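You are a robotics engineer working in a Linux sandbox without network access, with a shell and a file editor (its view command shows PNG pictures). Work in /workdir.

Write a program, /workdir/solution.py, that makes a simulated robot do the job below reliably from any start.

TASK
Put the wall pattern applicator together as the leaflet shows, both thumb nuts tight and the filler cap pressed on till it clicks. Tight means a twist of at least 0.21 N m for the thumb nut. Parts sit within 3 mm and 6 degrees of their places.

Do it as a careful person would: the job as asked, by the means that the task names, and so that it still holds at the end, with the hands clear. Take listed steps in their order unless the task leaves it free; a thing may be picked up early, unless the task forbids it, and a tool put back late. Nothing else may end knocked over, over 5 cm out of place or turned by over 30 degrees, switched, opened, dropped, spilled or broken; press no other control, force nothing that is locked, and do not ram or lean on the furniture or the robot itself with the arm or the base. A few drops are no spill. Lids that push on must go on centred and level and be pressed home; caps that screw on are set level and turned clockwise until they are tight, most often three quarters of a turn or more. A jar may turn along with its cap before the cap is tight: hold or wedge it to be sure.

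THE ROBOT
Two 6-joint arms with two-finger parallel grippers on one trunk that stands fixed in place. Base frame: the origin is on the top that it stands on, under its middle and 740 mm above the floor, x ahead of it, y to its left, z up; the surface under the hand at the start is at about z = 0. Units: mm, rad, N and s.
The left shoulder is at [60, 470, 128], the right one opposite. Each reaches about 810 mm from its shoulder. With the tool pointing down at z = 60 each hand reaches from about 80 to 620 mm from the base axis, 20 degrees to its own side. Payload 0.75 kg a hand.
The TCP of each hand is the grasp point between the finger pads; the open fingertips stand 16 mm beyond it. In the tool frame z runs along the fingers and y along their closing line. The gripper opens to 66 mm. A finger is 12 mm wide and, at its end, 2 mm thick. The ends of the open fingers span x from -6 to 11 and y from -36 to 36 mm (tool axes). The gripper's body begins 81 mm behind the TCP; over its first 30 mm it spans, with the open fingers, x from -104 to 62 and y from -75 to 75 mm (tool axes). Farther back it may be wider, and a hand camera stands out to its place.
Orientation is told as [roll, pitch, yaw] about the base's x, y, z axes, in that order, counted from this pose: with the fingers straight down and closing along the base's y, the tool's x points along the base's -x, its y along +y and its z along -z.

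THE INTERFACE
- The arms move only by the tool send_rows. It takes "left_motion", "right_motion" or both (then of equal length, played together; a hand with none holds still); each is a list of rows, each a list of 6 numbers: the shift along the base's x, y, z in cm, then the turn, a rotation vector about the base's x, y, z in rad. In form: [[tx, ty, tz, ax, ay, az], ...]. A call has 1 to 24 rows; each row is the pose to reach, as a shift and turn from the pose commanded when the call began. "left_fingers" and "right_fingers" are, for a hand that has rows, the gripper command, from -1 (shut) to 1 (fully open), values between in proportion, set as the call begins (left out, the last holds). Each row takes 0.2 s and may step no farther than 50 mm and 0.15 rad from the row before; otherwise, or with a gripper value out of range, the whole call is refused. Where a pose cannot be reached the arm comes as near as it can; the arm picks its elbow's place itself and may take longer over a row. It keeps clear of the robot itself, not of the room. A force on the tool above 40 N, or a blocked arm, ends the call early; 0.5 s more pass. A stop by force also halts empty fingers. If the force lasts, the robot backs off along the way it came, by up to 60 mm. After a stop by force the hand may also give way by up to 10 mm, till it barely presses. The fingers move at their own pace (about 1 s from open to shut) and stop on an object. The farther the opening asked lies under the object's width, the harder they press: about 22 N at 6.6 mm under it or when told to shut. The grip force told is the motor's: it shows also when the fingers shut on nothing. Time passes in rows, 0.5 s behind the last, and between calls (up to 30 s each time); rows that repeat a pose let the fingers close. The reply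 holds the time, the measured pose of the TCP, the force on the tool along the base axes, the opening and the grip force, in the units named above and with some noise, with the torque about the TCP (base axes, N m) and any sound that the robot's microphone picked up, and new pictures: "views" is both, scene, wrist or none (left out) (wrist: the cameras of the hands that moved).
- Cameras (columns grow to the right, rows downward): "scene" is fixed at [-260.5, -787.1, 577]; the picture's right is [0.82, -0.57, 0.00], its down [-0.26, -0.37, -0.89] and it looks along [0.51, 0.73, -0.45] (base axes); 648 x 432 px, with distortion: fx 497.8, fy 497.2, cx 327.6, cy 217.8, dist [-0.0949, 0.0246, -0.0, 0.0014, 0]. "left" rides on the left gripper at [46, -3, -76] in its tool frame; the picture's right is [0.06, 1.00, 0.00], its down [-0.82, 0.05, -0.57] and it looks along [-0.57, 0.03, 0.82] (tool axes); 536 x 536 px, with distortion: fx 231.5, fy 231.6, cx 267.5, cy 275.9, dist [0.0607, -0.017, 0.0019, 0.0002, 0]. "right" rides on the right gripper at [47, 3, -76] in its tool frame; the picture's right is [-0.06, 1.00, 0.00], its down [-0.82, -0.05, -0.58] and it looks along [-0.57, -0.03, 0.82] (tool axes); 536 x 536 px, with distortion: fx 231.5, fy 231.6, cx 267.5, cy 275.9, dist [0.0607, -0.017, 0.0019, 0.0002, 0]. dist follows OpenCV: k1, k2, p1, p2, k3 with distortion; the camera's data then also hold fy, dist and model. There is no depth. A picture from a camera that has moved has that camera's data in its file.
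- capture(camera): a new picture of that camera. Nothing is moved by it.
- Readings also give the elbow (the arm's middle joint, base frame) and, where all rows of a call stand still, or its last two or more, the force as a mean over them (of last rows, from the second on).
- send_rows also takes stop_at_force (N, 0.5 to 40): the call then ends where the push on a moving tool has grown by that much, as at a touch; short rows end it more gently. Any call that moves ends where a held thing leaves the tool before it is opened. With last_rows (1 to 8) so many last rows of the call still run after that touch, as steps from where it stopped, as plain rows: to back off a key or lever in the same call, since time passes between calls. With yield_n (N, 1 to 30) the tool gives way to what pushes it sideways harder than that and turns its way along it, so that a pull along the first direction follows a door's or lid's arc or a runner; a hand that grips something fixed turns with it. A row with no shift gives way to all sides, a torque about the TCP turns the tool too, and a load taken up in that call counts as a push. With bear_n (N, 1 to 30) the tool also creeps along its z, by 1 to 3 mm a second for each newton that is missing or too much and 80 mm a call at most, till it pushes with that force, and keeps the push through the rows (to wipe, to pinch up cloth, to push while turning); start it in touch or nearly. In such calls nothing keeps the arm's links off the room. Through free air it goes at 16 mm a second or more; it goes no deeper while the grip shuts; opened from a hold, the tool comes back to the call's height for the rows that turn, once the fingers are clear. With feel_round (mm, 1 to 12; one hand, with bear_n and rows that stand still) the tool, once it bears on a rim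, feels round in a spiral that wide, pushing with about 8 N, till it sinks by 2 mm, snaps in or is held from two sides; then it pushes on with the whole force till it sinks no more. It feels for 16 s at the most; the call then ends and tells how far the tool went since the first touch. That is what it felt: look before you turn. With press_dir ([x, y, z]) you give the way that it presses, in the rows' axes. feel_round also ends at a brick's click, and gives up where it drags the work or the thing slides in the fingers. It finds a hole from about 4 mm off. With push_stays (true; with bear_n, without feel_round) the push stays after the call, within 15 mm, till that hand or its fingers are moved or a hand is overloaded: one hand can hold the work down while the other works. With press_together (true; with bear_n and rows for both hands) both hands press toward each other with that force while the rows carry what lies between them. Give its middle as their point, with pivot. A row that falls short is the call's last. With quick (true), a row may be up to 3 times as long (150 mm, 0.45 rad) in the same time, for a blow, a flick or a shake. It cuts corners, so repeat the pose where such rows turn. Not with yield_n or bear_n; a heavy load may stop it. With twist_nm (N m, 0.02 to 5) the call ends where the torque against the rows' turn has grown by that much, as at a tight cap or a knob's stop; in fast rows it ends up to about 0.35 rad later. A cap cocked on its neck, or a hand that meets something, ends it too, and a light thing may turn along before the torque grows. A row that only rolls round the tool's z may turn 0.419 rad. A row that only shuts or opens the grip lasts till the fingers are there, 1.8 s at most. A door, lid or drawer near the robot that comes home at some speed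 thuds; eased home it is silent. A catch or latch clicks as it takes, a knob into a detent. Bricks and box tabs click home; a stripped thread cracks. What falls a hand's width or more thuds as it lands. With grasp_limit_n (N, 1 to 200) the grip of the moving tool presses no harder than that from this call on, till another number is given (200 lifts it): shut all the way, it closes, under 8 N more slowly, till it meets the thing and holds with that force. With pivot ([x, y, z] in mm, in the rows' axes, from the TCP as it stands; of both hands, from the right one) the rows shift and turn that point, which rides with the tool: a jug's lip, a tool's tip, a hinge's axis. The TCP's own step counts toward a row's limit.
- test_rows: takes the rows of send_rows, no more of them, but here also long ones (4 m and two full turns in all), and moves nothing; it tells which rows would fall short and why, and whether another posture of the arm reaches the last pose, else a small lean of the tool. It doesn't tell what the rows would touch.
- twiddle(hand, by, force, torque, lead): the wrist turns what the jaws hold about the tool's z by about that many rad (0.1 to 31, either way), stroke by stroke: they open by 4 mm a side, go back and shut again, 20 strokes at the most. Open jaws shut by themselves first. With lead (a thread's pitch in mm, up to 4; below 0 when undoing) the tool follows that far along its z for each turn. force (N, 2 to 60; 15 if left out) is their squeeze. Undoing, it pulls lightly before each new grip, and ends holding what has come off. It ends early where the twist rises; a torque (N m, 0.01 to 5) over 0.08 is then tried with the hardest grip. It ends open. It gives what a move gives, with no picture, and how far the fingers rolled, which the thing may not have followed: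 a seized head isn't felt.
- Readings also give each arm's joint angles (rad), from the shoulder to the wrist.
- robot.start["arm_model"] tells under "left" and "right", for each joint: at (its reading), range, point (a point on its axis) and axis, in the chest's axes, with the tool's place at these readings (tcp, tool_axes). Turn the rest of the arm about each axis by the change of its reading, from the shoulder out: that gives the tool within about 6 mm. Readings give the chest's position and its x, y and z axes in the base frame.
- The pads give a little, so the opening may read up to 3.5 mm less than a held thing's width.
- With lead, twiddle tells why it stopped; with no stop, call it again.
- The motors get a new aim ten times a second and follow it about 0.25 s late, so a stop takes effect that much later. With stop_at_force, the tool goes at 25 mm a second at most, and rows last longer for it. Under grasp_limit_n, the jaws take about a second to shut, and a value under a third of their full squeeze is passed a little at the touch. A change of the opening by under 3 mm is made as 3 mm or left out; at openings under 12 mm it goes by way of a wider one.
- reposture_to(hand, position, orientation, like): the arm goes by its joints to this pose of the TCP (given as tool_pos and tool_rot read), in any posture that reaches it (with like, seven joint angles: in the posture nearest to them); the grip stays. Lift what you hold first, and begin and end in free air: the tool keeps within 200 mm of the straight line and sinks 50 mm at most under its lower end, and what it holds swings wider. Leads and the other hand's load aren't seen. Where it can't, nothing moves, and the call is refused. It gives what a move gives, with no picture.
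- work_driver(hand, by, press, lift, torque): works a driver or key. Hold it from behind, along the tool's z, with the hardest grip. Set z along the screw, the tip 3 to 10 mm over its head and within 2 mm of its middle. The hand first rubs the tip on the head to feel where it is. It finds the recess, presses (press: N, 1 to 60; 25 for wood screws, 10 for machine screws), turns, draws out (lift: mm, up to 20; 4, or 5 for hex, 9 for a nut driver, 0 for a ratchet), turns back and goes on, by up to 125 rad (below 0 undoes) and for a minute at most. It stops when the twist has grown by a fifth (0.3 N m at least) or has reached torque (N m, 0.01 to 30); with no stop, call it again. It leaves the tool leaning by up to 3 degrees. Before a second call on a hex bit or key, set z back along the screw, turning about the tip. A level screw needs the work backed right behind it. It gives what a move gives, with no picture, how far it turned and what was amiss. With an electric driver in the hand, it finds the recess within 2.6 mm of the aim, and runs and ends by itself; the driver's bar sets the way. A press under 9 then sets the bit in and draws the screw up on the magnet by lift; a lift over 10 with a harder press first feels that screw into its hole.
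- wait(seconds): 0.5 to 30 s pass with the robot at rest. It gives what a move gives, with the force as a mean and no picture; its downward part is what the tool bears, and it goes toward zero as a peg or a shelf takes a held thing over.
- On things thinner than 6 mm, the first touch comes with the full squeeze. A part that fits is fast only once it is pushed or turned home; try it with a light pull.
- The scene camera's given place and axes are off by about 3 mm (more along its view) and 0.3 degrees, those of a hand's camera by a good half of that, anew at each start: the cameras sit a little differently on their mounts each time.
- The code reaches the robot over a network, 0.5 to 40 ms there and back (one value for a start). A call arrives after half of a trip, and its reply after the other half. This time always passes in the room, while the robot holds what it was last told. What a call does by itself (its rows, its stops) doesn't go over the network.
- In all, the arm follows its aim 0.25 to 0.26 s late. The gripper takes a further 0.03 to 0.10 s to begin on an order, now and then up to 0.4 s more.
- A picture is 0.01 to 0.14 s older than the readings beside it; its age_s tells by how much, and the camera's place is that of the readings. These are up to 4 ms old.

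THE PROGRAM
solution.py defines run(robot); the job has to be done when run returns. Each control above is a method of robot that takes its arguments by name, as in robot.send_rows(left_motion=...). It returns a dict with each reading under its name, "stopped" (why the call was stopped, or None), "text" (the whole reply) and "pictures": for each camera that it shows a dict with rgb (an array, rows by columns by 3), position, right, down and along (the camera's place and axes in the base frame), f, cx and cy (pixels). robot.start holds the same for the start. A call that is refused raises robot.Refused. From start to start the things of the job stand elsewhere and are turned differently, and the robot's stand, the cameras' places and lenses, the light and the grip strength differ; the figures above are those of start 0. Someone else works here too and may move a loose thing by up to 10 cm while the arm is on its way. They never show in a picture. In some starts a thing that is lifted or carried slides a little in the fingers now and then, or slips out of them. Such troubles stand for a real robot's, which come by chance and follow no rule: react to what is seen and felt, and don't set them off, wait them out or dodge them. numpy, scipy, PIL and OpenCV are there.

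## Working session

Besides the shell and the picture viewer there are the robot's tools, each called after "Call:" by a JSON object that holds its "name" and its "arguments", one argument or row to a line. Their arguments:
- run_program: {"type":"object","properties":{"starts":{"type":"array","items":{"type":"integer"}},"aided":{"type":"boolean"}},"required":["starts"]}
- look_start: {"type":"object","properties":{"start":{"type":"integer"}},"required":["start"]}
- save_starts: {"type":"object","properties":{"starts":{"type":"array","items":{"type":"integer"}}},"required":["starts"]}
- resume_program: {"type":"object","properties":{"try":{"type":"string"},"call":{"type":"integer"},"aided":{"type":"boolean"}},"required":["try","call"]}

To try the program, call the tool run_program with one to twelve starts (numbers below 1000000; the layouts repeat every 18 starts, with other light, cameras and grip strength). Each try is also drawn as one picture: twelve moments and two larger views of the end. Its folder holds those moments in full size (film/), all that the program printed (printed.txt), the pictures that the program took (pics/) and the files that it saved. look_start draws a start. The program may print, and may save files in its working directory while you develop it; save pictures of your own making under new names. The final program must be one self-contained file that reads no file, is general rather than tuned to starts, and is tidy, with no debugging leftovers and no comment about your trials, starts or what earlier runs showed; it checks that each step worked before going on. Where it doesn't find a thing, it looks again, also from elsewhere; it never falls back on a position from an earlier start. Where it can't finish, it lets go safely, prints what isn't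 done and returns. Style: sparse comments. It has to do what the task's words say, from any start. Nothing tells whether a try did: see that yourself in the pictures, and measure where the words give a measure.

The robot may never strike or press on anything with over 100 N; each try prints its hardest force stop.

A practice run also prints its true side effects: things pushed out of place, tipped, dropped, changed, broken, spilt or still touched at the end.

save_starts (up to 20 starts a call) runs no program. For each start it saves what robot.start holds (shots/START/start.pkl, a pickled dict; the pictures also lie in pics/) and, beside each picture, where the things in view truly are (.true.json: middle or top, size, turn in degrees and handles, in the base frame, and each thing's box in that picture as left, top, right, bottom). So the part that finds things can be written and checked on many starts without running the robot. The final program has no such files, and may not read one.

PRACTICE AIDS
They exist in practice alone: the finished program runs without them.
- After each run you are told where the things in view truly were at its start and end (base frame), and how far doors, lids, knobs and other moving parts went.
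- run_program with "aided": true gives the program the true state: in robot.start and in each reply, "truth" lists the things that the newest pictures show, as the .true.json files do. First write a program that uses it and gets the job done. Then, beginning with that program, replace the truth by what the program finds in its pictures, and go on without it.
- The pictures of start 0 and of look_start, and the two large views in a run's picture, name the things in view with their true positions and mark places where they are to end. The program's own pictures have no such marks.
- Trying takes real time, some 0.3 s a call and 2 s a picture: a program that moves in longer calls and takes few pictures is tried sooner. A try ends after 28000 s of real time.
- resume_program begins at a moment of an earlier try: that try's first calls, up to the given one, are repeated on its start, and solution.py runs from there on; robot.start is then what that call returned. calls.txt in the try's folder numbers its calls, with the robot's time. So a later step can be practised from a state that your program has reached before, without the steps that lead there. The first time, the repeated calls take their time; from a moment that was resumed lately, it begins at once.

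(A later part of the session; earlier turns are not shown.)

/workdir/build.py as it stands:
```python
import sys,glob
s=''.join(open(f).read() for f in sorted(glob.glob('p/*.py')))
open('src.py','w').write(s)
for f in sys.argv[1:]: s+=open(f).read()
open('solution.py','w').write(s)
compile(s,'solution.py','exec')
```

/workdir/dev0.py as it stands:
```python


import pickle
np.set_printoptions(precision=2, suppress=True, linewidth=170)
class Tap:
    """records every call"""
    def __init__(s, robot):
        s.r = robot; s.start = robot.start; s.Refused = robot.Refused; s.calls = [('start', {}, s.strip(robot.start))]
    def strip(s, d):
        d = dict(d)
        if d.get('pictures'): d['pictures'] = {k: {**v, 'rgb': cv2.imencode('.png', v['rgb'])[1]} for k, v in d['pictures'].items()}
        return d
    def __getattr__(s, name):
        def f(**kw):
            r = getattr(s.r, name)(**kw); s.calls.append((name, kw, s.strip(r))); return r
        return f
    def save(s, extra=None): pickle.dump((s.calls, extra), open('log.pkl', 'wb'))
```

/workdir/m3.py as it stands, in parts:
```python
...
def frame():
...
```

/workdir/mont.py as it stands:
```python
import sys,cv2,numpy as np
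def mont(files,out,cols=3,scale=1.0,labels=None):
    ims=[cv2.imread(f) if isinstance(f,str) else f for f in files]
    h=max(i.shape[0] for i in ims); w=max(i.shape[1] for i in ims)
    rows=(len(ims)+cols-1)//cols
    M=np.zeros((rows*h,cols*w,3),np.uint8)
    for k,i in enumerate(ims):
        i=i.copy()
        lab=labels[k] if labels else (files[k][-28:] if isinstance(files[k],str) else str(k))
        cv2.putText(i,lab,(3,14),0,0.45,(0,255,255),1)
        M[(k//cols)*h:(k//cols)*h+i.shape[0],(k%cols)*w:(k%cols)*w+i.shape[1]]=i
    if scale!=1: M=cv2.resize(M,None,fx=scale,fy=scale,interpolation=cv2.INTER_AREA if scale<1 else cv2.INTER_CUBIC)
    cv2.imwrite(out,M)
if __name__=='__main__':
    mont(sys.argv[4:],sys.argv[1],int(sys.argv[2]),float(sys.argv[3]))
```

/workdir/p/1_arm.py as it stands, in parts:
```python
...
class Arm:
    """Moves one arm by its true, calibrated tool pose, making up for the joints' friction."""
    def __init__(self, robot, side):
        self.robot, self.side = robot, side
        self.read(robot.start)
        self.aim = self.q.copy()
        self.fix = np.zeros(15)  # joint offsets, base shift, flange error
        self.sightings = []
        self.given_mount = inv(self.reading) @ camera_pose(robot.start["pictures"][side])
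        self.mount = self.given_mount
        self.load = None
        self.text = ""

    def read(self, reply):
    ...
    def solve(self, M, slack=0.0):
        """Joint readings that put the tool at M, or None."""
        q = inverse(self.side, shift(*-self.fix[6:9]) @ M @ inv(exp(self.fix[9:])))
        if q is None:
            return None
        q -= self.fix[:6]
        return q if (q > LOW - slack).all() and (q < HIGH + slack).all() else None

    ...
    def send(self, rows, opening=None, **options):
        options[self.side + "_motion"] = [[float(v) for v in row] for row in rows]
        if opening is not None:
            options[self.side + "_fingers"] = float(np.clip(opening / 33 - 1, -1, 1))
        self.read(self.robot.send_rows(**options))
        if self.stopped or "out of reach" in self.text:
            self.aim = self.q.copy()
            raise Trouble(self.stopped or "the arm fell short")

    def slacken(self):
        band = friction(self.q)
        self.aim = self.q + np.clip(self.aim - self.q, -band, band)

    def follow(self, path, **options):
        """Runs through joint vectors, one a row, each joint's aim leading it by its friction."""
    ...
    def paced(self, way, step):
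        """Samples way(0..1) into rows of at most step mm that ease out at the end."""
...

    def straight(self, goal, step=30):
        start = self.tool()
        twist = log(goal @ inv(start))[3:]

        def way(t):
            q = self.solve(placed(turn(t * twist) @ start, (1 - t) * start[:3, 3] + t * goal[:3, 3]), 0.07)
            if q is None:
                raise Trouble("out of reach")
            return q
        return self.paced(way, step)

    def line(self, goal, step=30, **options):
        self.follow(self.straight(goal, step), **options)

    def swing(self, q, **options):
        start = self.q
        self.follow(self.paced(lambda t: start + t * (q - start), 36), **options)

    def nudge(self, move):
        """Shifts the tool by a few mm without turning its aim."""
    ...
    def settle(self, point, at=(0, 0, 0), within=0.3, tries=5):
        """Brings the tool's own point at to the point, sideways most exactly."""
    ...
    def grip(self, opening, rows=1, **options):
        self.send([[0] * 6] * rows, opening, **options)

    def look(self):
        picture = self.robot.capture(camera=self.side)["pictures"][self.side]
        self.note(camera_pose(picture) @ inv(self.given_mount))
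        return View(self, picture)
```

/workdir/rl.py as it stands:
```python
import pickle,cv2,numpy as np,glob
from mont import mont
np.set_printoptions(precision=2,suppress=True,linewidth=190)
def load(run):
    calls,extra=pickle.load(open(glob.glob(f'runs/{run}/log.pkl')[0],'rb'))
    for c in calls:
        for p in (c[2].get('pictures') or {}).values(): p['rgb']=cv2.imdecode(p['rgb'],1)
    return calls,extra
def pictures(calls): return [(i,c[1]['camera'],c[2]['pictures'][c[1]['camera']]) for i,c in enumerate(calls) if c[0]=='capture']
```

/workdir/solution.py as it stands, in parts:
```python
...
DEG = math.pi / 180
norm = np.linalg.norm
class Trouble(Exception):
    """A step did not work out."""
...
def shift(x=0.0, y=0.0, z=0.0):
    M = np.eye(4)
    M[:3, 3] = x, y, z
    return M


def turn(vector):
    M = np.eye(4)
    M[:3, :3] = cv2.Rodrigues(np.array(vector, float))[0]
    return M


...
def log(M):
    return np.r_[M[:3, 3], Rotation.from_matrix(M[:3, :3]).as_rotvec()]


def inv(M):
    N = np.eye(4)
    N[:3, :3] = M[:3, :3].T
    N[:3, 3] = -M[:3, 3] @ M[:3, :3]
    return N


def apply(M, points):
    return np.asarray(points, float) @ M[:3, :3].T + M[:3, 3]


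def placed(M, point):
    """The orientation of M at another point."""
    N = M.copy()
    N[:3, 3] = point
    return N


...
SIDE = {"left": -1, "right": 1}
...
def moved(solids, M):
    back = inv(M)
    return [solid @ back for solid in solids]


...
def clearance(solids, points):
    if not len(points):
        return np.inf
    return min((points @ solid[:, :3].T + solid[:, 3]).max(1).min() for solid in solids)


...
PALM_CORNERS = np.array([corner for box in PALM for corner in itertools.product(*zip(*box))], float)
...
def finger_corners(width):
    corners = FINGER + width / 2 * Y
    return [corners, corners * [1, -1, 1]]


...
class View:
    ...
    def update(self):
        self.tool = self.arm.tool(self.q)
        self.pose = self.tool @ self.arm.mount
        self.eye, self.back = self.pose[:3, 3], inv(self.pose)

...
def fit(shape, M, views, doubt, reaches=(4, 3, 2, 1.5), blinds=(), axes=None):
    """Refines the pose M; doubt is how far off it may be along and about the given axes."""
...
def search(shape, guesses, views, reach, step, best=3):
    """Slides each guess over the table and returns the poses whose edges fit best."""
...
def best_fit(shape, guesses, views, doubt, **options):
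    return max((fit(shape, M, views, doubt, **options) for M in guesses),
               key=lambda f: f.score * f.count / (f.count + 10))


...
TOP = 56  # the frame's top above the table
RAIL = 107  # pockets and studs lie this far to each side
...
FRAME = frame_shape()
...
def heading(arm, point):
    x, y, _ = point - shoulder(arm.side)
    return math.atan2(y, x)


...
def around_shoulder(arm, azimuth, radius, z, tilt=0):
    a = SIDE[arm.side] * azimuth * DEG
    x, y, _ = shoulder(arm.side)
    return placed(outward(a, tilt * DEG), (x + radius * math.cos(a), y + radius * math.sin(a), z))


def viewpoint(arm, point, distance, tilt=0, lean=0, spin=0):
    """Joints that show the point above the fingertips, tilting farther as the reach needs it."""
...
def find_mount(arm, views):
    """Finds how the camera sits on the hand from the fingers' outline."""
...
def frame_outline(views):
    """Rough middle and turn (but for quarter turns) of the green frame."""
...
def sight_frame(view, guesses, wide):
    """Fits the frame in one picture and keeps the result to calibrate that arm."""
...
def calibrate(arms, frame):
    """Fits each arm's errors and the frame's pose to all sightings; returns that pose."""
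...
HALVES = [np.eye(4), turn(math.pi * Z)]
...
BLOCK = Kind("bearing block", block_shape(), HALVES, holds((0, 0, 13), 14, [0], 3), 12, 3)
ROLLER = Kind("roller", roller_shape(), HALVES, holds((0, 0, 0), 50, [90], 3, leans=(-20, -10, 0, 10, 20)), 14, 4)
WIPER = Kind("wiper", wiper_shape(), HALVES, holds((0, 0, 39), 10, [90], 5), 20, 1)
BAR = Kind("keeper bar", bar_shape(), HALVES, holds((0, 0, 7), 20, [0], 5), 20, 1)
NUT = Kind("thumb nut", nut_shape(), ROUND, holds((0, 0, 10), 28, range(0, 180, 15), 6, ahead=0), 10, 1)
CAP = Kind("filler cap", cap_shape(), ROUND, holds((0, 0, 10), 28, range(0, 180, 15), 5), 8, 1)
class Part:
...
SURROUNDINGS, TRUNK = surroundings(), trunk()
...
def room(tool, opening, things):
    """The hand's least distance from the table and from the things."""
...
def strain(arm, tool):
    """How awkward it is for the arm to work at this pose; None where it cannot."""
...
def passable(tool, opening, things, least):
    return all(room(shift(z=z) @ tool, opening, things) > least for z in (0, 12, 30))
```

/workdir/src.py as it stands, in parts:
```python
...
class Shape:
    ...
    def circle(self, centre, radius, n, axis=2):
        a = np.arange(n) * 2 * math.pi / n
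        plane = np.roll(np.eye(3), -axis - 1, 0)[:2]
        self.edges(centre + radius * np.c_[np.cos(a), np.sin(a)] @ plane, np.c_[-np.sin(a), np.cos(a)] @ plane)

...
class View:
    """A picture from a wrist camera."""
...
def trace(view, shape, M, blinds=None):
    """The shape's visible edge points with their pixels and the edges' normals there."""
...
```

```bash
cd /workdir && python3 - <<'E'
s=open('p/1_arm.py').read()
s=s.replace('''    def straight(self, goal, step=30):
        start = self.tool()
        twist''','''    def straight(self, start, goal, step=30):
        twist''')
s=s.replace("self.follow(self.straight(goal, step), **options)","self.follow(self.straight(self.tool(), goal, step), **options)")
s=s.replace('''    def swing(self, q, **options):
        start = self.q
        self.follow(self.paced(lambda t: start + t * (q - start), 36), **options)
''','''    def arc(self, start, goal):
        return self.paced(lambda t: start + t * (goal - start), 36)

    def swing(self, q, **options):
        self.follow(self.arc(self.q, q), **options)
''')
s=s.replace('''        self.load = None
        self.text = ""
''','''        self.load = self.held = None  # the part in the fingers and its pose in the tool's axes
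        self.parked = False
''')
open('p/1_arm.py','w').write(s)
E
cat > p/7_job.py <<'E'


# ---------------------------------------------------------------- the job

SURVEY = [(10, 230, 0), (80, 230, 0), (80, 400, 0), (55, 450, 25), (40, 400, 0), (20, 450, 25), (0, 400, 0)]
FRAME_VIEWS = [(330, 10, 0, 0), (250, 15, -18, -50), (240, 0, 10, -100), (260, 35, 0, -20),
               (250, 15, 18, 50), (240, 0, -10, 100), (240, 20, 0, 150)]
Move = namedtuple("Move", "cost arm hold end")


class Job:
    def __init__(self, robot):
        self.robot = robot
        self.arms = [Arm(robot, side) for side in SIDE]
        self.frame, self.parts = None, []

    def things(self, *but):
        fixed = [(TRUNK, np.eye(4)), (FRAME, self.frame), (SURROUNDINGS, self.frame)]
        return fixed + [(part.shape, part.pose) for part in self.parts if part not in but]

    def blinds(self, *but):
        shown = [part for part in self.parts if part not in but]
        return [solid for part in shown for solid in moved(part.shape.solids, part.pose)]

    # ---- getting to know the place

    def prepare(self):
        rests = [arm.solve(around_shoulder(arm, -25, 210, 300)) for arm in self.arms]
        for arm, rest in zip(self.arms, rests):
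            arm.swing(rest, opening=66)
        survey, guesses = [], None
        for arm, rest in zip(self.arms, rests):
            views = []
            for azimuth, radius, tilt in SURVEY:
                arm.swing(arm.solve(around_shoulder(arm, azimuth, radius, 300, tilt)))
                views.append(arm.look())
            arm.swing(rest)
            find_mount(arm, views)
            for view in views:
                view.update()
            survey += views
        rough = frame_outline(survey)
        if rough is None:
            raise Trouble("the frame is not to be seen")
        guesses = [rough @ turn(k * math.pi / 2 * Z) @ shift(-26) for k in range(4)]
        for arm, rest in zip(self.arms, rests):
            for distance, tilt, lean, spin in FRAME_VIEWS:
                q = viewpoint(arm, rough[:3, 3] + TOP * Z, distance, tilt, lean, spin)
                if q is not None:
                    arm.swing(q)
                    survey.append(arm.look())
                    seen = sight_frame(survey[-1], guesses, len(arm.sightings) < 3)
                    if seen is not None:
                        self.frame = calibrate(self.arms, seen if self.frame is None else self.frame)
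                        guesses = [self.frame]
            arm.swing(rest)
            arm.parked = True
            if len(arm.sightings) < 3:
                raise Trouble("the frame is not recognised")
        for view in survey:
            view.update()
        return survey

    # ---- moving about

    def aloft(self, arm, tool, height):
        """The pose above this one, with hand and load at that height, drawn in as the reach needs it."""
        points = [finger_corners(arm.width)[0], finger_corners(arm.width)[1], PALM_CORNERS]
        if arm.load:
            points.append(apply(arm.held, arm.load.shape.cloud))
        M = shift(z=max(0, height - apply(tool, np.concatenate(points))[:, 2].min())) @ tool
        inward = -turn(heading(arm, tool[:3, 3]) * Z)[:3, 0]
        for back in range(0, 200, 8):
            for way in inward, -inward:
                if arm.solve(shift(*back * way) @ M) is not None:
                    return shift(*back * way) @ M
        raise Trouble("out of reach")

    def route(self, arm, goal):
        things = self.things(arm.load)
        for height in 108, 150, 210, 280:
            up, over = self.aloft(arm, arm.tool(), height), self.aloft(arm, goal, height)
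            first, last = arm.solve(up), arm.solve(over)
            for inward in 0, 0.3, 0.6:
                via = (first + last) / 2 + inward * np.array([0, -1, 1, 0, 0, 0])
                across = arm.arc(first, via)[:-2] + arm.arc(via, last) if inward else arm.arc(first, last)
                if all(self.clear(arm, arm.tool(q), things) for q in across):
                    return arm.straight(arm.tool(), up)[:-2] + across[:-1] + arm.straight(over, goal)
        raise Trouble("no clear way")

    def clear(self, arm, tool, things):
        if room(tool, arm.width, things) < 9:
            return False
        if arm.load:
            points = apply(tool @ arm.held, arm.load.shape.cloud[::5])
            return all(clearance(shape.solids, apply(inv(M), points)) > 9 for shape, M in things)
        return True

    def park(self, arm):
        if not arm.parked:
            arm.follow(self.route(arm, around_shoulder(arm, -25, 210, 300)))
            arm.parked = True

    def travel(self, arm, goal, **options):
        for other in self.arms:
            if other is not arm and not other.load:
                self.park(other)
        arm.parked = False
        arm.follow(self.route(arm, goal), **options)

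    # ---- planning

    def moves(self, part, ends):
        """Every way of either arm to hold the part at one of these poses, easiest first."""
        found = [Move(strain(arm, end @ hold.pose), arm, hold, end)
                 for arm in self.arms for hold in part.kind.holds for end in ends]
        return sorted((move._replace(cost=move.cost + move.hold.cost) for move in found if move.cost is not None),
                      key=lambda move: move.cost)

    def roomy(self, part, hold, pose, seated):
        if seated:
            return passable(shift(z=part.kind.loose) @ pose @ hold.pose, hold.width + 3, self.things(part), 0.5)
        return passable(pose @ hold.pose, hold.width + 8, self.things(part), 1.0)

    def plan(self, part, ends):
        """The next move that brings the part to one of the ends, or to a free spot on the way."""
        takes, puts = self.moves(part, [part.pose]), self.moves(part, ends)
        take_cost = {(move.arm, id(move.hold)): move.cost for move in takes}
        direct = [put._replace(cost=put.cost + take_cost[put.arm, id(put.hold)])
                  for put in puts if (put.arm, id(put.hold)) in take_cost]
        blocked = set()
        for move in sorted(direct, key=lambda move: move.cost):
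            if move.cost < 5 and id(move.hold) not in blocked:
                if not self.roomy(part, move.hold, part.pose, False):
                    blocked.add(id(move.hold))
                elif self.roomy(part, move.hold, move.end, True):
                    return move, True
        takes = list(itertools.islice((m for m in takes if self.roomy(part, m.hold, m.end, False)), 10))
        puts = list(itertools.islice((m for m in puts if self.roomy(part, m.hold, m.end, True)), 6))
        options = []
        for spot in self.spots(part):
            for yaw in range(0, 360, 30):
                pose = shift(*spot) @ turn(yaw * DEG * Z)
                leave, fetch = ([m._replace(cost=m.cost + cost, end=pose) for m in some
                                 if (cost := strain(m.arm, pose @ m.hold.pose)) is not None] for some in (takes, puts))
                if leave and fetch:
                    options.append([min(some, key=lambda move: move.cost) for some in (leave, fetch)])
        for leave, fetch in sorted(options, key=lambda pair: pair[0].cost + pair[1].cost):
            if all(self.roomy(part, move.hold, move.end, False) for move in (leave, fetch)):
                return leave, False
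        raise Trouble("no way to hold it")

    def spots(self, part):
        """Free places on the table that lie well within both arms' reach."""
        radius = norm(part.shape.cloud[:, :2], axis=1).max()
        cloud = np.concatenate([apply(M, shape.cloud) for shape, M in self.things(part)])
        cloud = cloud[cloud[:, 2] < 120, :2]
        grid = [np.array(p, float) for p in itertools.product(range(80, 460, 20), range(-340, 341, 20))]
        grid.sort(key=lambda p: norm(p - (60, 0)) + 0.5 * abs(p[1]))
        spots = []
        for p in grid:
            if all(norm(p - other) > 50 for other in spots) and norm(cloud - p, axis=1).min() > radius + 25:
                spots.append(p)
        return spots[:16]

    # ---- handling

    def pick(self, arm, part, hold):
        self.travel(arm, shift(z=45) @ part.pose @ hold.pose, opening=66)
        view = arm.look()
        guesses = search(part.shape, [part.pose @ turn(a * Z) for a in (-0.15, 0, 0.15)], [view], 8, 1, 2)
        found = best_fit(part.shape, guesses, [view], [4, 4, 0.3, 0.003, 0.003, 0.2], blinds=self.blinds(part))
        trace_log("pick", part, view, found, log(inv(part.pose) @ found.pose))
        if found.score < 0.5:
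            raise Trouble("it is not where it was")
        part.pose = found.pose
        tool = part.pose @ hold.pose
        openings = [min(66, hold.width + more) for more in (16, 12, 8)]
        opening = max(openings, key=lambda w: min(4, room(tool, w, self.things(part))))
        arm.line(shift(z=18) @ tool, 15, opening=opening)
        arm.settle(tool[:3, 3] + 18 * Z, within=1.0)
        arm.nudge(tool[:3, 3] + Z - arm.tool()[:3, 3])
        arm.settle(tool[:3, 3], within=0.5, tries=3)
        arm.grip(0)
        trace_log("gripped", arm.width, arm.squeeze, log(inv(tool) @ arm.tool()))
        if not hold.width - 4 < arm.width < hold.width + 2:
            raise Trouble("the grip missed")
        arm.load, arm.held = part, inv(hold.pose)

    def see_load(self, arm, view):
        part = arm.load
        found = fit(part.shape, view.tool @ arm.held, [view], [2, 0.3, 2, 0.01, 0.08, 0.01], (6, 4, 3, 2, 1.5),
                    axes=view.tool @ shift(z=11))
        trace_log("load", part, view, found, log(inv(view.tool) @ found.pose @ inv(arm.held)))
        arm.held = inv(view.tool) @ found.pose
        part.pose = found.pose

    def see_frame(self, view):
        found = fit(FRAME, self.frame, [view], [1.5, 1.5, 1.5, 0.004, 0.004, 0.004], blinds=self.blinds(),
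                    axes=placed(np.eye(4), view.tool[:3, 3]))
        trace_log("frame", None, view, found, log(inv(view.tool) @ found.pose @ inv(self.frame) @ view.tool))
        return found.pose

    def release(self, arm, opening):
        arm.load.pose = arm.tool() @ arm.held
        arm.grip(opening)
        arm.load = None
        arm.line(shift(z=25) @ arm.tool(), 12)

    def put_down(self, arm, pose, hold):
        self.travel(arm, shift(z=20) @ pose @ inv(arm.held))
        self.see_load(arm, arm.look())
        arm.line(shift(z=4) @ pose @ inv(arm.held), 10)
        arm.settle(pose[:3, 3] + 0.5 * Z, arm.held[:3, 3], 0.6, 3)
        part = arm.load
        self.release(arm, hold.width + 8)
        part.pose = pose

    def fetch(self, part, seat):
        """Takes the part in a grip that suits its seat."""
        for _ in range(4):
            move, direct = self.plan(part, [self.frame @ seat @ twin for twin in part.kind.twins])
            trace_log("plan", part.kind.name, direct, move.arm.side, move.cost, move.hold.cost, move.end[:3, 3])
            self.pick(move.arm, part, move.hold)
            if direct:
                return move.arm, move.hold, inv(self.frame) @ move.end
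            self.put_down(move.arm, move.end, move.hold)
        raise Trouble("no way to bring it")

    def line_up(self, arm, seat, height):
        part = arm.load
        self.travel(arm, shift(z=height + 7) @ self.frame @ seat @ inv(arm.held))
        for lift in 4, 2:
            view = arm.look()
            self.see_load(arm, view)
            goal = self.see_frame(view) @ seat
            if lift == 4:
                arm.line(shift(z=height + lift) @ goal @ inv(arm.held), 10)
            miss = arm.settle(goal[:3, 3] + (height + lift) * Z, arm.held[:3, 3], 0.5 if lift == 4 else 0.25)
            trace_log("settled", miss, log(inv(goal) @ arm.tool() @ arm.held)[3:] / DEG)
        return goal
E
cat >> dev0.py <<'E'
LOG = []; TAP = [None]
def trace_log(tag, *a):
    n = len(TAP[0].calls) - 1
    if len(a) > 2 and isinstance(a[1], View):
        part, v, f = a[:3]
        LOG.append((n, tag, part.kind.name if part else 'frame', v.arm.side, v.tool, v.pose, v.width, f.pose))
        a = (part.kind.name if part else '', 'score %.2f/%d' % (f.score, f.count), *[x * [1, 1, 1, 57.3, 57.3, 57.3] for x in a[3:]])
    TXT.append(' '.join([str(n), tag] + [('%.2f' % x if isinstance(x, float) else str(x)) for x in a]))
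TXT = []
KINDS = {'bearing block': BLOCK, 'keeper bar': BAR, 'paint wiper': WIPER, 'thumb nut': NUT, 'filler cap': CAP, 'pattern roller': ROLLER, 'sponge roller': ROLLER, 'scoop roller': ROLLER}
def truth_parts(truth):
    out = []
    for t in truth:
        k = KINDS.get(t['name'])
        if k:
            M = shift(*t['centre']) @ turn((t['yaw'] + 90) * DEG * Z) @ shift(z=0 if k is ROLLER else -t['size'][2] / 2)
            out.append(Part(k, M)); out[-1].name = t['name']
    return out
def truth_near(robot, point):
    T = [c[2]['truth'] for c in robot.calls if 'truth' in c[2]][-1]
    t = min(T, key=lambda t: norm(np.array(t['centre']) - point)); return (t['name'], t['centre'], t['yaw'], t['tilt'])
def finish(robot, extra=None):
    open('log.txt', 'w').write('\n'.join(TXT) + '\n'); robot.save((LOG, extra))
import traceback
E
cat > dev_c.py <<'E'
def run(robot):
    robot = TAP[0] = Tap(robot); job = Job(robot)
    try:
        job.prepare(); job.parts = truth_parts(robot.start['truth'])
        T = [t for t in robot.start['truth'] if t['name'] == 'applicator frame'][0]
        off = job.frame[:3, 3] * [1, 1, 0] - (np.array(T['centre']) * [1, 1, 0] - [72, 0, 0]); trace_log('offset', off)
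        for p in job.parts: p.pose = shift(*off) @ p.pose
        blocks = sorted([p for p in job.parts if p.kind is BLOCK], key=lambda p: -p.pose[1, 3])
        for part, (s, x) in zip(blocks, itertools.product((1, -1), (52, 0, -52))):
            try:
                arm, hold, seat = job.fetch(part, shift(x, s * RAIL, 44))
                goal = job.line_up(arm, seat, 12)
                for z in 12.7, 10, 7, 3:
                    arm.nudge(goal[:3, 3] + z * Z - (arm.tool() @ arm.held)[:3, 3]); arm.slacken()
                    trace_log('down', z, (arm.tool() @ arm.held)[:3, 3] - goal[:3, 3], arm.force)
                v = arm.look(); job.see_load(arm, v)
                job.release(arm, 22); part.pose = job.frame @ seat
                v = arm.look(); trace_log('truth', truth_near(robot, part.pose[:3, 3]))
                f = fit(part.shape, goal, [v], [1, 1, 3, .03, .03, .03]); trace_log('seen', part, v, f, log(inv(goal) @ f.pose))
            except Trouble as e:
                trace_log('TROUBLE', e)
                for a in job.arms: a.grip(66); a.load = None
    except Exception: trace_log(traceback.format_exc())
    finally: finish(robot)
E
python3 build.py dev0.py dev_c.py && python3 - <<'E'
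import sys; sys.path.insert(0,'/workdir')
import pickle,time
from solution import *
for st in (0,9,3):
    S=pickle.load(open(f'/workdir/shots/{st}/start.pkl','rb'))
    import json
    class R: pass
    r=R(); r.start=S; S.setdefault('stopped',None); S.setdefault('text','')
    job=Job(r); T=json.load(open(f'/workdir/shots/{st}/pics/000_scene.true.json'))
    if isinstance(T,dict): print(T.keys()); T=T.get('things',T)
    job.parts=truth_parts(T); f=[t for t in T if t['name']=='applicator frame'][0]
    job.frame=shift(f['centre'][0]-72,f['centre'][1])
    blocks = sorted([p for p in job.parts if p.kind is BLOCK], key=lambda p: -p.pose[1, 3])
    for part, (s, x) in zip(blocks, itertools.product((1, -1), (52, 0, -52))):
        t=time.time()
        try:
            m,d=job.plan(part,[job.frame@shift(x,s*RAIL,44)@w for w in HALVES]);print(st,part.pose[:2,3],d,m.arm.side,round(m.cost,2),m.hold.cost,m.end[:3,3],round(time.time()-t,1))
        except Trouble as e: print(st,part.pose[:2,3],e)
E
```

```text
dict_keys(['time_s', 'things'])
0 [384. -97.] False right 0.28 0.0 [140. -60.   0.] 0.5
0 [  62. -175.] False right 0.03 0.0 [140. -60.   0.] 0.5
0 [ 115. -191.] False right 0.27 0.0 [140. -60.   0.] 0.4
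0 [ 549. -219.] True right 0.27 0.0 [367. -27.  44.] 0.0
0 [ 219. -264.] True right 0.53 0.0 [315. -27.  44.] 0.0
0 [ 322. -322.] True right 0.54 0.0 [263. -27.  44.] 0.0
dict_keys(['time_s', 'things'])
9 [ 83. -38.] False left 0.15 0.1111111111111111 [260. 100.   0.] 0.6
9 [130. -44.] True left 0.24 0.0 [265.  37.  44.] 0.0
9 [104. -86.] True right 0.26 0.0 [213.  37.  44.] 0.0
9 [ 202. -244.] True right 0.17 0.0 [ 317. -177.   44.] 0.0
9 [   4. -313.] True right 0.24 0.0 [ 265. -177.   44.] 0.0
9 [ 329. -416.] True right 0.19 0.0 [ 213. -177.   44.] 0.0
dict_keys(['time_s', 'things'])
3 [357. -97.] False right 0.57 0.1111111111111111 [120. 100.   0.] 0.5
3 [ 329. -153.] False right 0.15 0.1111111111111111 [120. 100.   0.] 0.5
3 [  23. -191.] False right 0.25 0.0 [140. -80.   0.] 0.4
3 [ 151. -208.] True right 0.29 0.0 [317. -27.  44.] 0.0
3 [ 361. -305.] True right 0.29 0.0 [265. -27.  44.] 0.0
3 [ 136. -375.] True right 0.79 0.0 [213. -27.  44.] 0.0
```

Call:
{"name": "run_program", "arguments": {
  "starts": [0,9,3],
  "aided": true
}}

```text
start 0: the program ran to its end; ended at 414 s after 277 calls; force stops 0; side effects: none; picture: runs/011_start0/film.png
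truly, at the start (base frame, mm): bearing block middle [219.0, -264.0, 13.0], turned 48.0 degrees; bearing block middle [549.0, -219.0, 13.0], turned -92.0 degrees; bearing block middle [115.0, -191.0, 13.0], turned -117.0 degrees; bearing block middle [62.0, -175.0, 13.0], turned -22.0 degrees; bearing block middle [322.0, -322.0, 13.0], turned -143.0 degrees; bearing block middle [384.0, -97.0, 13.0], turned -116.0 degrees; pattern roller middle [351.0, 375.0, 40.0], turned -90.0 degrees; sponge roller middle [441.0, 375.0, 40.0], turned -90.0 degrees; scoop roller middle [261.0, 375.0, 40.0], turned -90.0 degrees; keeper bar middle [436.0, -403.0, 5.0], turned 70.0 degrees; keeper bar middle [299.0, -157.0, 5.0], turned -165.0 degrees; paint wiper middle [461.0, -210.0, 28.0], turned -90.0 degrees; thumb nut middle [610.0, -180.0, 8.0], turned 58.0 degrees; thumb nut middle [135.0, 62.0, 8.0], turned 88.0 degrees; filler cap middle [584.0, -39.0, 8.0], turned -50.0 degrees; applicator frame middle [387.0, 80.0, 48.0], turned -90.0 degrees
truly, at the end (base frame, mm): bearing block middle [314.0, -28.0, 57.0], turned -90.0 degrees; bearing block middle [366.0, -27.0, 57.0], turned -90.0 degrees; bearing block middle [262.0, 186.0, 57.0], turned -89.0 degrees; bearing block middle [180.0, -20.0, 13.0], turned 1.0 degrees; bearing block middle [262.0, -27.0, 57.0], turned -90.0 degrees; bearing block middle [367.0, 186.0, 57.0], turned 90.0 degrees; pattern roller middle [351.0, 375.0, 40.0], turned -90.0 degrees; sponge roller middle [441.0, 375.0, 40.0], turned -90.0 degrees; scoop roller middle [261.0, 375.0, 40.0], turned -90.0 degrees; keeper bar middle [436.0, -403.0, 5.0], turned 70.0 degrees; keeper bar middle [299.0, -157.0, 5.0], turned -165.0 degrees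; paint wiper middle [461.0, -210.0, 28.0], turned -90.0 degrees; thumb nut middle [610.0, -180.0, 8.0], turned 58.0 degrees; thumb nut middle [135.0, 62.0, 8.0], turned 88.0 degrees; filler cap middle [584.0, -39.0, 8.0], turned -50.0 degrees; applicator frame middle [386.0, 79.0, 48.0], turned -90.0 degrees

start 9: the program ran to its end; ended at 312 s after 230 calls; force stops 0; side effects: none; picture: runs/011_start9/film.png
truly, at the start (base frame, mm): bearing block middle [83.0, -38.0, 13.0], turned -145.0 degrees; bearing block middle [329.0, -416.0, 13.0], turned 113.0 degrees; bearing block middle [4.0, -313.0, 13.0], turned -132.0 degrees; bearing block middle [202.0, -244.0, 13.0], turned 3.0 degrees; bearing block middle [130.0, -44.0, 13.0], turned 37.0 degrees; bearing block middle [104.0, -86.0, 13.0], turned -11.0 degrees; pattern roller middle [301.0, 225.0, 40.0], turned -90.0 degrees; sponge roller middle [391.0, 225.0, 40.0], turned -90.0 degrees; scoop roller middle [211.0, 225.0, 40.0], turned -90.0 degrees; keeper bar middle [60.0, -261.0, 5.0], turned 77.0 degrees; keeper bar middle [349.0, -511.0, 5.0], turned -6.0 degrees; paint wiper middle [478.0, -314.0, 5.0], turned 98.0 degrees; thumb nut middle [331.0, -259.0, 8.0], turned -84.0 degrees; thumb nut middle [252.0, -409.0, 8.0], turned -74.0 degrees; filler cap middle [279.0, -288.0, 8.0], turned 69.0 degrees; applicator frame middle [337.0, -70.0, 48.0], turned -90.0 degrees
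truly, at the end (base frame, mm): bearing block middle [83.0, -38.0, 13.0], turned -145.0 degrees; bearing block middle [214.0, -177.0, 57.0], turned 90.0 degrees; bearing block middle [263.0, -178.0, 62.0], turned 90.0 degrees; bearing block middle [316.0, -177.0, 62.0], turned -90.0 degrees; bearing block middle [263.0, 36.0, 62.0], turned 90.0 degrees; bearing block middle [213.0, 36.0, 57.0], turned -90.0 degrees; pattern roller middle [301.0, 225.0, 40.0], turned -90.0 degrees; sponge roller middle [391.0, 225.0, 40.0], turned -90.0 degrees; scoop roller middle [211.0, 225.0, 40.0], turned -90.0 degrees; keeper bar middle [60.0, -261.0, 5.0], turned 77.0 degrees; keeper bar middle [349.0, -511.0, 5.0], turned -6.0 degrees; paint wiper middle [478.0, -314.0, 5.0], turned 98.0 degrees; thumb nut middle [252.0, -409.0, 8.0], turned -74.0 degrees; filler cap middle [279.0, -288.0, 8.0], turned 69.0 degrees; applicator frame middle [337.0, -70.0, 48.0], turned -90.0 degrees

start 3: the program ran to its end; ended at 364 s after 240 calls; force stops 0; side effects: none; picture: runs/011_start3/film.png
truly, at the start (base frame, mm): bearing block middle [357.0, -97.0, 13.0], turned 49.0 degrees; bearing block middle [136.0, -375.0, 13.0], turned -124.0 degrees; bearing block middle [361.0, -305.0, 13.0], turned 160.0 degrees; bearing block middle [23.0, -191.0, 13.0], turned 79.0 degrees; bearing block middle [151.0, -208.0, 13.0], turned -150.0 degrees; bearing block middle [329.0, -153.0, 13.0], turned 160.0 degrees; pattern roller middle [300.0, 375.0, 40.0], turned -90.0 degrees; sponge roller middle [390.0, 375.0, 40.0], turned -90.0 degrees; scoop roller middle [210.0, 375.0, 40.0], turned -90.0 degrees; keeper bar middle [253.0, -294.0, 13.0], turned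 -86.0 degrees; keeper bar middle [262.0, -142.0, 5.0], turned -154.0 degrees; paint wiper middle [519.0, -100.0, 5.0], turned -86.0 degrees; thumb nut middle [341.0, -209.0, 8.0], turned 22.0 degrees; thumb nut middle [29.0, -107.0, 8.0], turned -104.0 degrees; filler cap middle [100.0, -321.0, 8.0], turned -66.0 degrees; applicator frame middle [337.0, 80.0, 48.0], turned -90.0 degrees
truly, at the end (base frame, mm): bearing block middle [318.0, 187.0, 57.0], turned -90.0 degrees; bearing block middle [136.0, -375.0, 13.0], turned -124.0 degrees; bearing block middle [264.0, -27.0, 57.0], turned 88.0 degrees; bearing block middle [23.0, -193.0, 13.0], turned 79.0 degrees; bearing block middle [316.0, -27.0, 57.0], turned 90.0 degrees; bearing block middle [265.0, 187.0, 57.0], turned -91.0 degrees; pattern roller middle [300.0, 375.0, 40.0], turned -90.0 degrees; sponge roller middle [390.0, 375.0, 40.0], turned -90.0 degrees; scoop roller middle [210.0, 375.0, 40.0], turned -90.0 degrees; keeper bar middle [253.0, -294.0, 13.0], turned -86.0 degrees; keeper bar middle [262.0, -142.0, 5.0], turned -154.0 degrees; paint wiper middle [519.0, -100.0, 5.0], turned -86.0 degrees; thumb nut middle [341.0, -209.0, 8.0], turned 22.0 degrees; thumb nut middle [29.0, -107.0, 8.0], turned -104.0 degrees; filler cap middle [100.0, -321.0, 8.0], turned -66.0 degrees; concealed hinge middle [233.0, -493.0, 26.0], turned -90.0 degrees
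```

```bash
cd /workdir && cut -c1-170 runs/011_start0/log.txt | head -120
```

```text
63 offset [-0.36 -1.16  0.  ]
63 plan bearing block False right 0.29 0.00 [140. -60.   0.]
66 pick bearing block score 0.79/131 [-1.99 -2.35  0.04 -0.   -0.03 -0.04]
72 gripped 13.30 21.80 [ 0.78 -1.    1.12  0.   -0.    0.01]
75 load bearing block score 0.87/71 [-0.96 -0.02 -1.02 -0.   -1.36  0.02]
79 plan bearing block True left 0.09 0.00 [366.93 185.7   44.  ]
84 pick bearing block score 0.74/137 [-1.26 -2.61  0.15  0.    0.04  0.03]
89 gripped 13.60 22.00 [ 0.1   0.54 -0.19 -0.   -0.   -0.01]
92 load bearing block score 0.73/82 [ 0.86  0.1  -2.49 -0.06 -1.05 -0.01]
92 frame  score 0.78/103 [ 1.19  0.24 -0.18  0.07  0.05  0.06]
95 settled [-0.22  0.01 -0.27] [-0.63 -0.48  0.17]
96 load bearing block score 0.88/82 [ 0.26 -0.03 -0.5   0.05 -0.26 -0.13]
96 frame  score 0.75/102 [ 1.37  0.46 -0.29  0.02 -0.01  0.05]
97 settled [-0.04 -0.12  0.1 ] [-0.36 -0.21  0.32]
98 down 12.70 [ 0.34 -0.41 12.78] [ 1.6 -0.5  0.3]
99 down 10 [ 0.2  -0.18 10.18] [ 0.8 -0.8  0.8]
100 down 7 [-0.11  0.    6.56] [ 0.1 -1.1  1.5]
101 down 3 [-0.11 -0.29  5.87] [-0.9  1.4 10.1]
102 load bearing block score 0.68/78 [-0.91 -0.21  1.46  0.07 -2.9  -0.17]
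105 truth ('bearing block', [367.0, 187.0, 57.0], 90.0, 0)
105 seen bearing block score 0.84/132 [-0.24 -0.05  1.42 -0.09  0.94 -0.04]
105 plan bearing block False right 0.03 0.00 [140. -60.   0.]
109 pick bearing block score 0.91/137 [ 2.22  3.71  0.11  0.   -0.04 -0.89]
116 gripped 13.30 21.70 [-0.84 -0.36 -0.52  0.01  0.02 -0.01]
118 load bearing block score 0.66/86 [ 2.28 -0.04 -3.25 -0.06  2.47  0.  ]
124 plan bearing block True left 0.12 0.00 [314.93 185.84  44.  ]
129 pick bearing block score 0.06/140 [ 0.48  7.76 -0.    0.    0.   -0.8 ]
129 TROUBLE it is not where it was
131 plan bearing block False right 0.26 0.00 [160.   0.   0.]
136 pick bearing block score 0.83/136 [-4.62  1.31  0.12 -0.01  0.03  0.5 ]
142 gripped 13.60 21.80 [ 0.13 -0.25 -0.12 -0.01  0.01 -0.01]
144 load bearing block score 0.87/84 [ 1.12 -0.02 -1.42  0.04 -1.84 -0.  ]
150 plan bearing block True left 0.15 0.00 [262.93 185.98  44.  ]
155 pick bearing block score 0.68/161 [ 0.12  1.96  0.13 -0.03 -0.03 -0.16]
160 gripped 13.60 22.30 [ 0.53  0.97 -0.45  0.    0.02  0.  ]
163 load bearing block score 0.91/82 [ 0.83  0.02 -1.9   0.02 -2.43 -0.07]
163 frame  score 0.77/197 [ 1.06  0.35  0.02 -0.05 -0.18  0.03]
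169 settled [-0.16  0.27 -0.4 ] [0.87 0.74 0.1 ]
170 load bearing block score 0.68/75 [-2.08 -0.08  2.5   0.02  3.45 -0.08]
170 frame  score 0.87/186 [ 1.49 -0.06 -0.49  0.03 -0.05  0.04]
175 settled [-0.2  -0.08  0.37] [0.98 4.18 0.27]
176 down 12.70 [ 0.27 -0.29 12.62] [ 1.2 -0.9  1.1]
177 down 10 [-0.03 -0.07 10.  ] [ 0.7 -1.1  0.6]
178 down 7 [ 0.51 -0.57  7.69] [ 0.3 -0.4  1.1]
179 down 3 [ 0.08 -0.2   3.58] [1.  0.3 1.4]
180 load bearing block score 0.65/65 [-1.38 -0.18  2.41  0.13 -2.29 -0.1 ]
183 truth ('bearing block', [263.0, 187.0, 57.0], -89.0, 0)
183 seen bearing block score 0.87/131 [-0.63 -0.08  1.62 -0.23 -0.5   0.83]
183 plan bearing block True right 0.24 0.00 [366.36 -28.3   44.  ]
186 pick bearing block score 0.79/137 [-3.63 -3.31 -0.04  0.   -0.02  0.5 ]
196 gripped 13.30 22.40 [0.69 0.19 0.14 0.   0.01 0.  ]
198 load bearing block score 0.86/70 [-1.1  -0.02  1.16 -0.04 -1.79  0.08]
198 frame  score 0.67/106 [ 1.51 -1.3   0.78  0.01  0.01 -0.09]
204 settled [-0.84 -0.56 -1.89] [ 0.44 -0.18 -0.51]
205 load bearing block score 0.86/71 [ 0.09 -0.03 -0.04 -0.06 -0.29  0.07]
205 frame  score 0.74/108 [ 1.42 -1.33  0.66  0.02  0.04 -0.06]
210 settled [1.33 0.24 1.25] [ 0.17 -0.32 -0.5 ]
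211 down 12.70 [-0.16  1.07 14.51] [-3.1 -3.7  0.8]
212 down 10 [ 0.19 -0.6   7.72] [2.9 5.  0.1]
213 down 7 [ 0.17 -0.39  5.41] [ 4.4  4.6 -0.6]
214 down 3 [-0.26 -0.7   2.01] [2.9 3.6 0. ]
215 load bearing block score 0.64/72 [ 0.01  0.03 -0.17 -0.06  1.4   0.07]
218 truth ('bearing block', [366.0, -27.0, 57.0], -90.0, 0)
218 seen bearing block score 0.78/134 [-0.18  0.07  1.04  0.21 -1.02 -0.  ]
218 plan bearing block True right 0.53 0.00 [314.36 -28.16  44.  ]
221 pick bearing block score 0.84/130 [ 3.91  0.38  0.11 -0.   -0.03  0.3 ]
229 gripped 13.60 21.80 [ 0.12 -0.11  0.02 -0.02 -0.   -0.01]
232 load bearing block score 0.90/86 [ 1.29 -0.03 -1.19  0.02 -1.42  0.04]
232 frame  score 0.93/122 [ 1.83 -1.23  0.73  0.01 -0.01  0.06]
237 settled [ 0.04 -0.02  0.59] [-0.1   0.46 -0.49]
238 load bearing block score 0.94/86 [ 0.1  -0.01 -0.18  0.   -0.1   0.04]
238 frame  score 0.86/129 [ 1.72 -1.15  0.49  0.   -0.02  0.07]
240 settled [-0.04  0.06  0.55] [ 0.01  0.25 -0.56]
241 down 12.70 [ 0.02  0.09 12.24] [ 1.9  3.1 -0.7]
242 down 10 [-0.19 -0.25  8.65] [2.2 3.5 0.5]
243 down 7 [-0.27 -0.41  6.34] [2.1 2.7 0.9]
244 down 3 [-0.26 -0.31  3.62] [1.3 0.4 5.9]
245 load bearing block score 0.69/86 [ 0.18  0.01 -0.27 -0.04  0.81  0.04]
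248 truth ('bearing block', [314.0, -28.0, 57.0], -90.0, 0)
248 seen bearing block score 0.87/136 [ 0.08 -0.75  1.07  0.25 -0.67 -0.2 ]
248 plan bearing block True right 0.56 0.00 [262.36 -28.02  44.  ]
250 pick bearing block score 0.92/132 [-1.63 -4.12  0.08 -0.01 -0.04 -0.35]
257 gripped 13.30 22.60 [ 0.   -0.53  0.34  0.01  0.    0.  ]
259 load bearing block score 0.89/70 [-0.96 -0.03 -0.68 -0.05 -1.41  0.08]
259 frame  score 0.76/169 [ 1.21 -1.32  0.9   0.04 -0.07  0.04]
263 settled [ 0.27  0.15 -0.61] [-0.07  0.01  0.03]
264 load bearing block score 0.89/71 [ 0.06 -0.02 -0.08 -0.05 -0.1   0.07]
264 frame  score 0.79/170 [ 1.42 -1.43  0.77  0.05 -0.08  0.04]
269 settled [0.07 0.24 0.07] [ 0.21 -0.19 -0.01]
270 down 12.70 [ 0.18 -0.05 12.5 ] [1.  3.4 0.2]
271 down 10 [-0.21 -0.33  8.81] [ 1.2  3.4 -0.5]
272 down 7 [-0.2  -0.43  6.39] [1.3 1.6 0.3]
273 down 3 [-0.5  -0.12  3.65] [0.1 1.7 5.1]
274 load bearing block score 0.73/60 [-1.94  0.07  3.08 -0.09 -4.72  0.08]
277 truth ('bearing block', [262.0, -27.0, 57.0], -90.0, 0)
277 seen bearing block score 0.85/131 [-0.54  0.46  1.32  0.08 -0.98 -0.07]
```

```bash
cd /workdir && grep -E "TROUBLE|pick|gripped|truth|offset|Trace|down 3" runs/011_start9/log.txt runs/011_start3/log.txt | cut -d: -f2- | cut -c1-170
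```

```text
63 offset [-3.26 -0.88  0.  ]
63 TROUBLE no clear way
68 pick bearing block score 0.93/159 [-0.05  1.02  0.15  0.04  0.03 -0.7 ]
77 gripped 12.90 32.90 [ 2.26  1.02  1.68 -0.01  0.02 -0.01]
94 down 3 [ 1.01 -1.72  9.66] [ 0.   0.4 11.5]
98 truth ('bearing block', [263.0, 36.0, 62.0], 90.0, 50)
103 pick bearing block score 0.90/130 [ 0.21 -0.    0.03 -0.   -0.05 -0.88]
112 gripped 12.90 33.00 [-0.7  -0.26 -0.58  0.    0.01  0.01]
127 down 3 [ 0.35 -0.    3.3 ] [1.2 3.9 0.3]
131 truth ('bearing block', [213.0, 36.0, 57.0], -90.0, 0)
134 pick bearing block score 0.92/131 [-0.32  1.39  0.08  0.   -0.05 -0.63]
145 gripped 12.90 32.30 [ 0.    0.64  0.86 -0.01  0.01 -0.01]
159 down 3 [-0.23  0.59  7.83] [-5.1 -2.2 14.3]
163 truth ('bearing block', [316.0, -177.0, 62.0], -90.0, 56)
166 pick bearing block score 0.85/131 [-1.23  0.82  0.06  0.01  0.03 -0.44]
175 gripped 12.90 32.20 [ 1.16 -0.4  -0.01 -0.    0.01 -0.  ]
191 down 3 [ 0.07  1.87 10.14] [-4.5 -6.7 28.9]
195 truth ('bearing block', [263.0, -178.0, 62.0], 90.0, 45)
197 pick bearing block score 0.89/132 [ 1.82 -1.01  0.05 -0.01  0.04 -1.29]
208 gripped 12.90 32.70 [ 1.71 -0.17  1.07 -0.    0.01 -0.01]
226 down 3 [-0.9  -0.4   2.35] [-1.2  0.7  2.7]
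230 truth ('bearing block', [214.0, -177.0, 57.0], 90.0, 0)
63 offset [-6.96  1.5   0.  ]
66 pick bearing block score 0.71/126 [-2.33 -1.37  0.06 -0.01  0.02  0.06]
71 gripped 13.30 33.10 [ 0.14  0.04 -0.93  0.02  0.   -0.  ]
85 pick bearing block score 0.85/131 [-3.05 -0.49  0.06 -0.   -0.04  0.98]
91 gripped 13.30 32.70 [-1.55 -0.2  -1.09  0.    0.01  0.  ]
105 down 3 [ 0.22 -0.13  3.77] [-1.2  0.8  6.4]
109 truth ('bearing block', [318.0, 187.0, 57.0], -90.0, 0)
113 pick bearing block score 0.79/159 [-2.5   2.16 -0.01 -0.    0.04 -0.62]
120 gripped 13.30 33.30 [ 0.24  0.74  0.34 -0.    0.   -0.01]
133 pick bearing block score 0.95/130 [-1.8   0.58  0.09  0.02 -0.04  0.12]
140 gripped 13.30 33.30 [ 0.18 -0.21  0.39 -0.01  0.    0.  ]
156 down 3 [0.1  0.14 3.08] [ 0.6 -0.3  1.7]
160 truth ('bearing block', [265.0, 187.0, 57.0], -91.0, 0)
164 pick bearing block score 0.78/129 [-3.32  2.57  0.04  0.02 -0.04 -0.72]
173 gripped 13.30 32.50 [-0.36  1.68  1.35 -0.    0.   -0.  ]
173 TROUBLE no clear way
177 pick bearing block score 0.90/154 [ 2.83  1.91  0.11 -0.01  0.03 -0.28]
186 gripped 13.30 33.50 [ 0.13  1.85  1.2  -0.01  0.01  0.01]
203 down 3 [-0.33 -0.52  4.36] [1.9 2.4 6.6]
207 truth ('bearing block', [317.0, -27.0, 57.0], 90.0, 0)
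209 pick bearing block score 0.83/144 [-2.96  3.85  0.13  0.    0.02 -0.28]
215 gripped 13.30 33.00 [ 0.31 -0.25 -0.15 -0.    0.   -0.01]
233 down 3 [ 1.44 -0.53  2.54] [2.4 2.7 1.8]
237 truth ('bearing block', [264.0, -27.0, 57.0], 88.0, 0)
238 TROUBLE the arm fell short
```

```bash
cd /workdir && cat > sh.py <<'E'
"""show logged fits: python3 sh.py run n1 n2 ... [-c cols] [-r radius]"""
from rl import *
import src,sys
from src import *
KN={k.name:k.shape for k in vars(src).values() if isinstance(k,Kind)};KN['frame']=FRAME
class FA: pass
def mkview(calls,LOG,n):
    p=list(calls[n][2]['pictures'].values())[0];es=[e for e in LOG if e[0]==n]
    a=FA();a.q=np.zeros(6);a.width=es[0][6] if es else 66;T=es[0][4] if es else np.eye(4);a.tool=lambda q:T;a.mount=inv(T)@es[0][5] if es else np.eye(4)
    return View(a,p),es
def show(run,ns,r=130,cols=3,sz=600,gam=.7,plain=False,centre=None):
    calls,(LOG,_)=load(run);ims=[]
    for n in ns:
        while calls[n][0]!='capture': n-=1
        v,es=mkview(calls,LOG,n);c=np.array([268,215.]);pts=[]
        for e in es:
            p=trace(v,KN[e[2]],e[7],())[1];pts.append(p)
            if e[2]!='frame' and len(p): c=(p.min(0)+p.max(0))/2
        if centre is not None: c=np.array(centre,float)
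        sc=sz/(2*r);A=np.array([[sc,0,sz/2-c[0]*sc],[0,sc,sz/2-c[1]*sc]])
        im=cv2.warpAffine((255*(v.rgb[:,:,::-1]/255)**gam).astype('u1'),A,(sz,sz),flags=cv2.INTER_CUBIC)
        for p,col in zip(pts,[(0,0,255),(255,0,255),(255,255,0)]*5):
            for q in (p*sc+A[:,2]) if not plain else []: cv2.circle(im,tuple(np.round(q*16).astype(int)),18,col,-1,cv2.LINE_AA,4)
        ims.append(im)
    mont(ims,'v/a.png',cols,labels=[str(n) for n in ns])
if __name__=='__main__':
    import argparse;P=argparse.ArgumentParser();P.add_argument('run');P.add_argument('n',type=int,nargs='+');P.add_argument('-r',type=int,default=130);P.add_argument('-c',type=int,default=3);P.add_argument('-s',type=int,default=500);P.add_argument('-p',action='store_true')
    a=P.parse_args();show(a.run,a.n,a.r,a.c,a.s,plain=a.p)
E
sed -n '/^134 pick/,/^163 seen/p' runs/011_start9/log.txt | cut -c1-150; python3 sh.py 011_start9 134 148 154 160 163 128 -r 70
```

```text
134 pick bearing block score 0.92/131 [-0.32  1.39  0.08  0.   -0.05 -0.63]
145 gripped 12.90 32.30 [ 0.    0.64  0.86 -0.01  0.01 -0.01]
148 load bearing block score 0.73/75 [-2.07  0.02  2.47 -0.1   7.32 -0.02]
148 frame  score 0.81/100 [-0.11 -0.35 -0.49 -0.03  0.05 -0.02]
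153 settled [-0.07  0.08 -0.  ] [-0.05  0.04  0.36]
154 load bearing block score 0.71/76 [ 0.49  0.11 -0.9  -0.15  1.51  0.09]
154 frame  score 0.72/102 [ 0.17 -0.51 -0.15 -0.07  0.02 -0.  ]
155 settled [ 0.07  0.2  -0.12] [0.47 1.42 0.26]
156 down 12.70 [-0.11 -0.14 12.4 ] [1.3 1.9 0.5]
157 down 10 [-0.54 -0.44  9.76] [1.  1.3 1.6]
158 down 7 [-0.23  0.02  8.51] [-2.  -0.4  9.5]
159 down 3 [-0.23  0.59  7.83] [-5.1 -2.2 14.3]
160 load bearing block score 0.66/80 [ 1.4   0.01 -1.73 -0.01 -0.33 -0.03]
163 truth ('bearing block', [316.0, -177.0, 62.0], -90.0, 56)
163 seen bearing block score 0.57/127 [-0.39  0.55 -0.24  1.19  2.02 -0.33]
```

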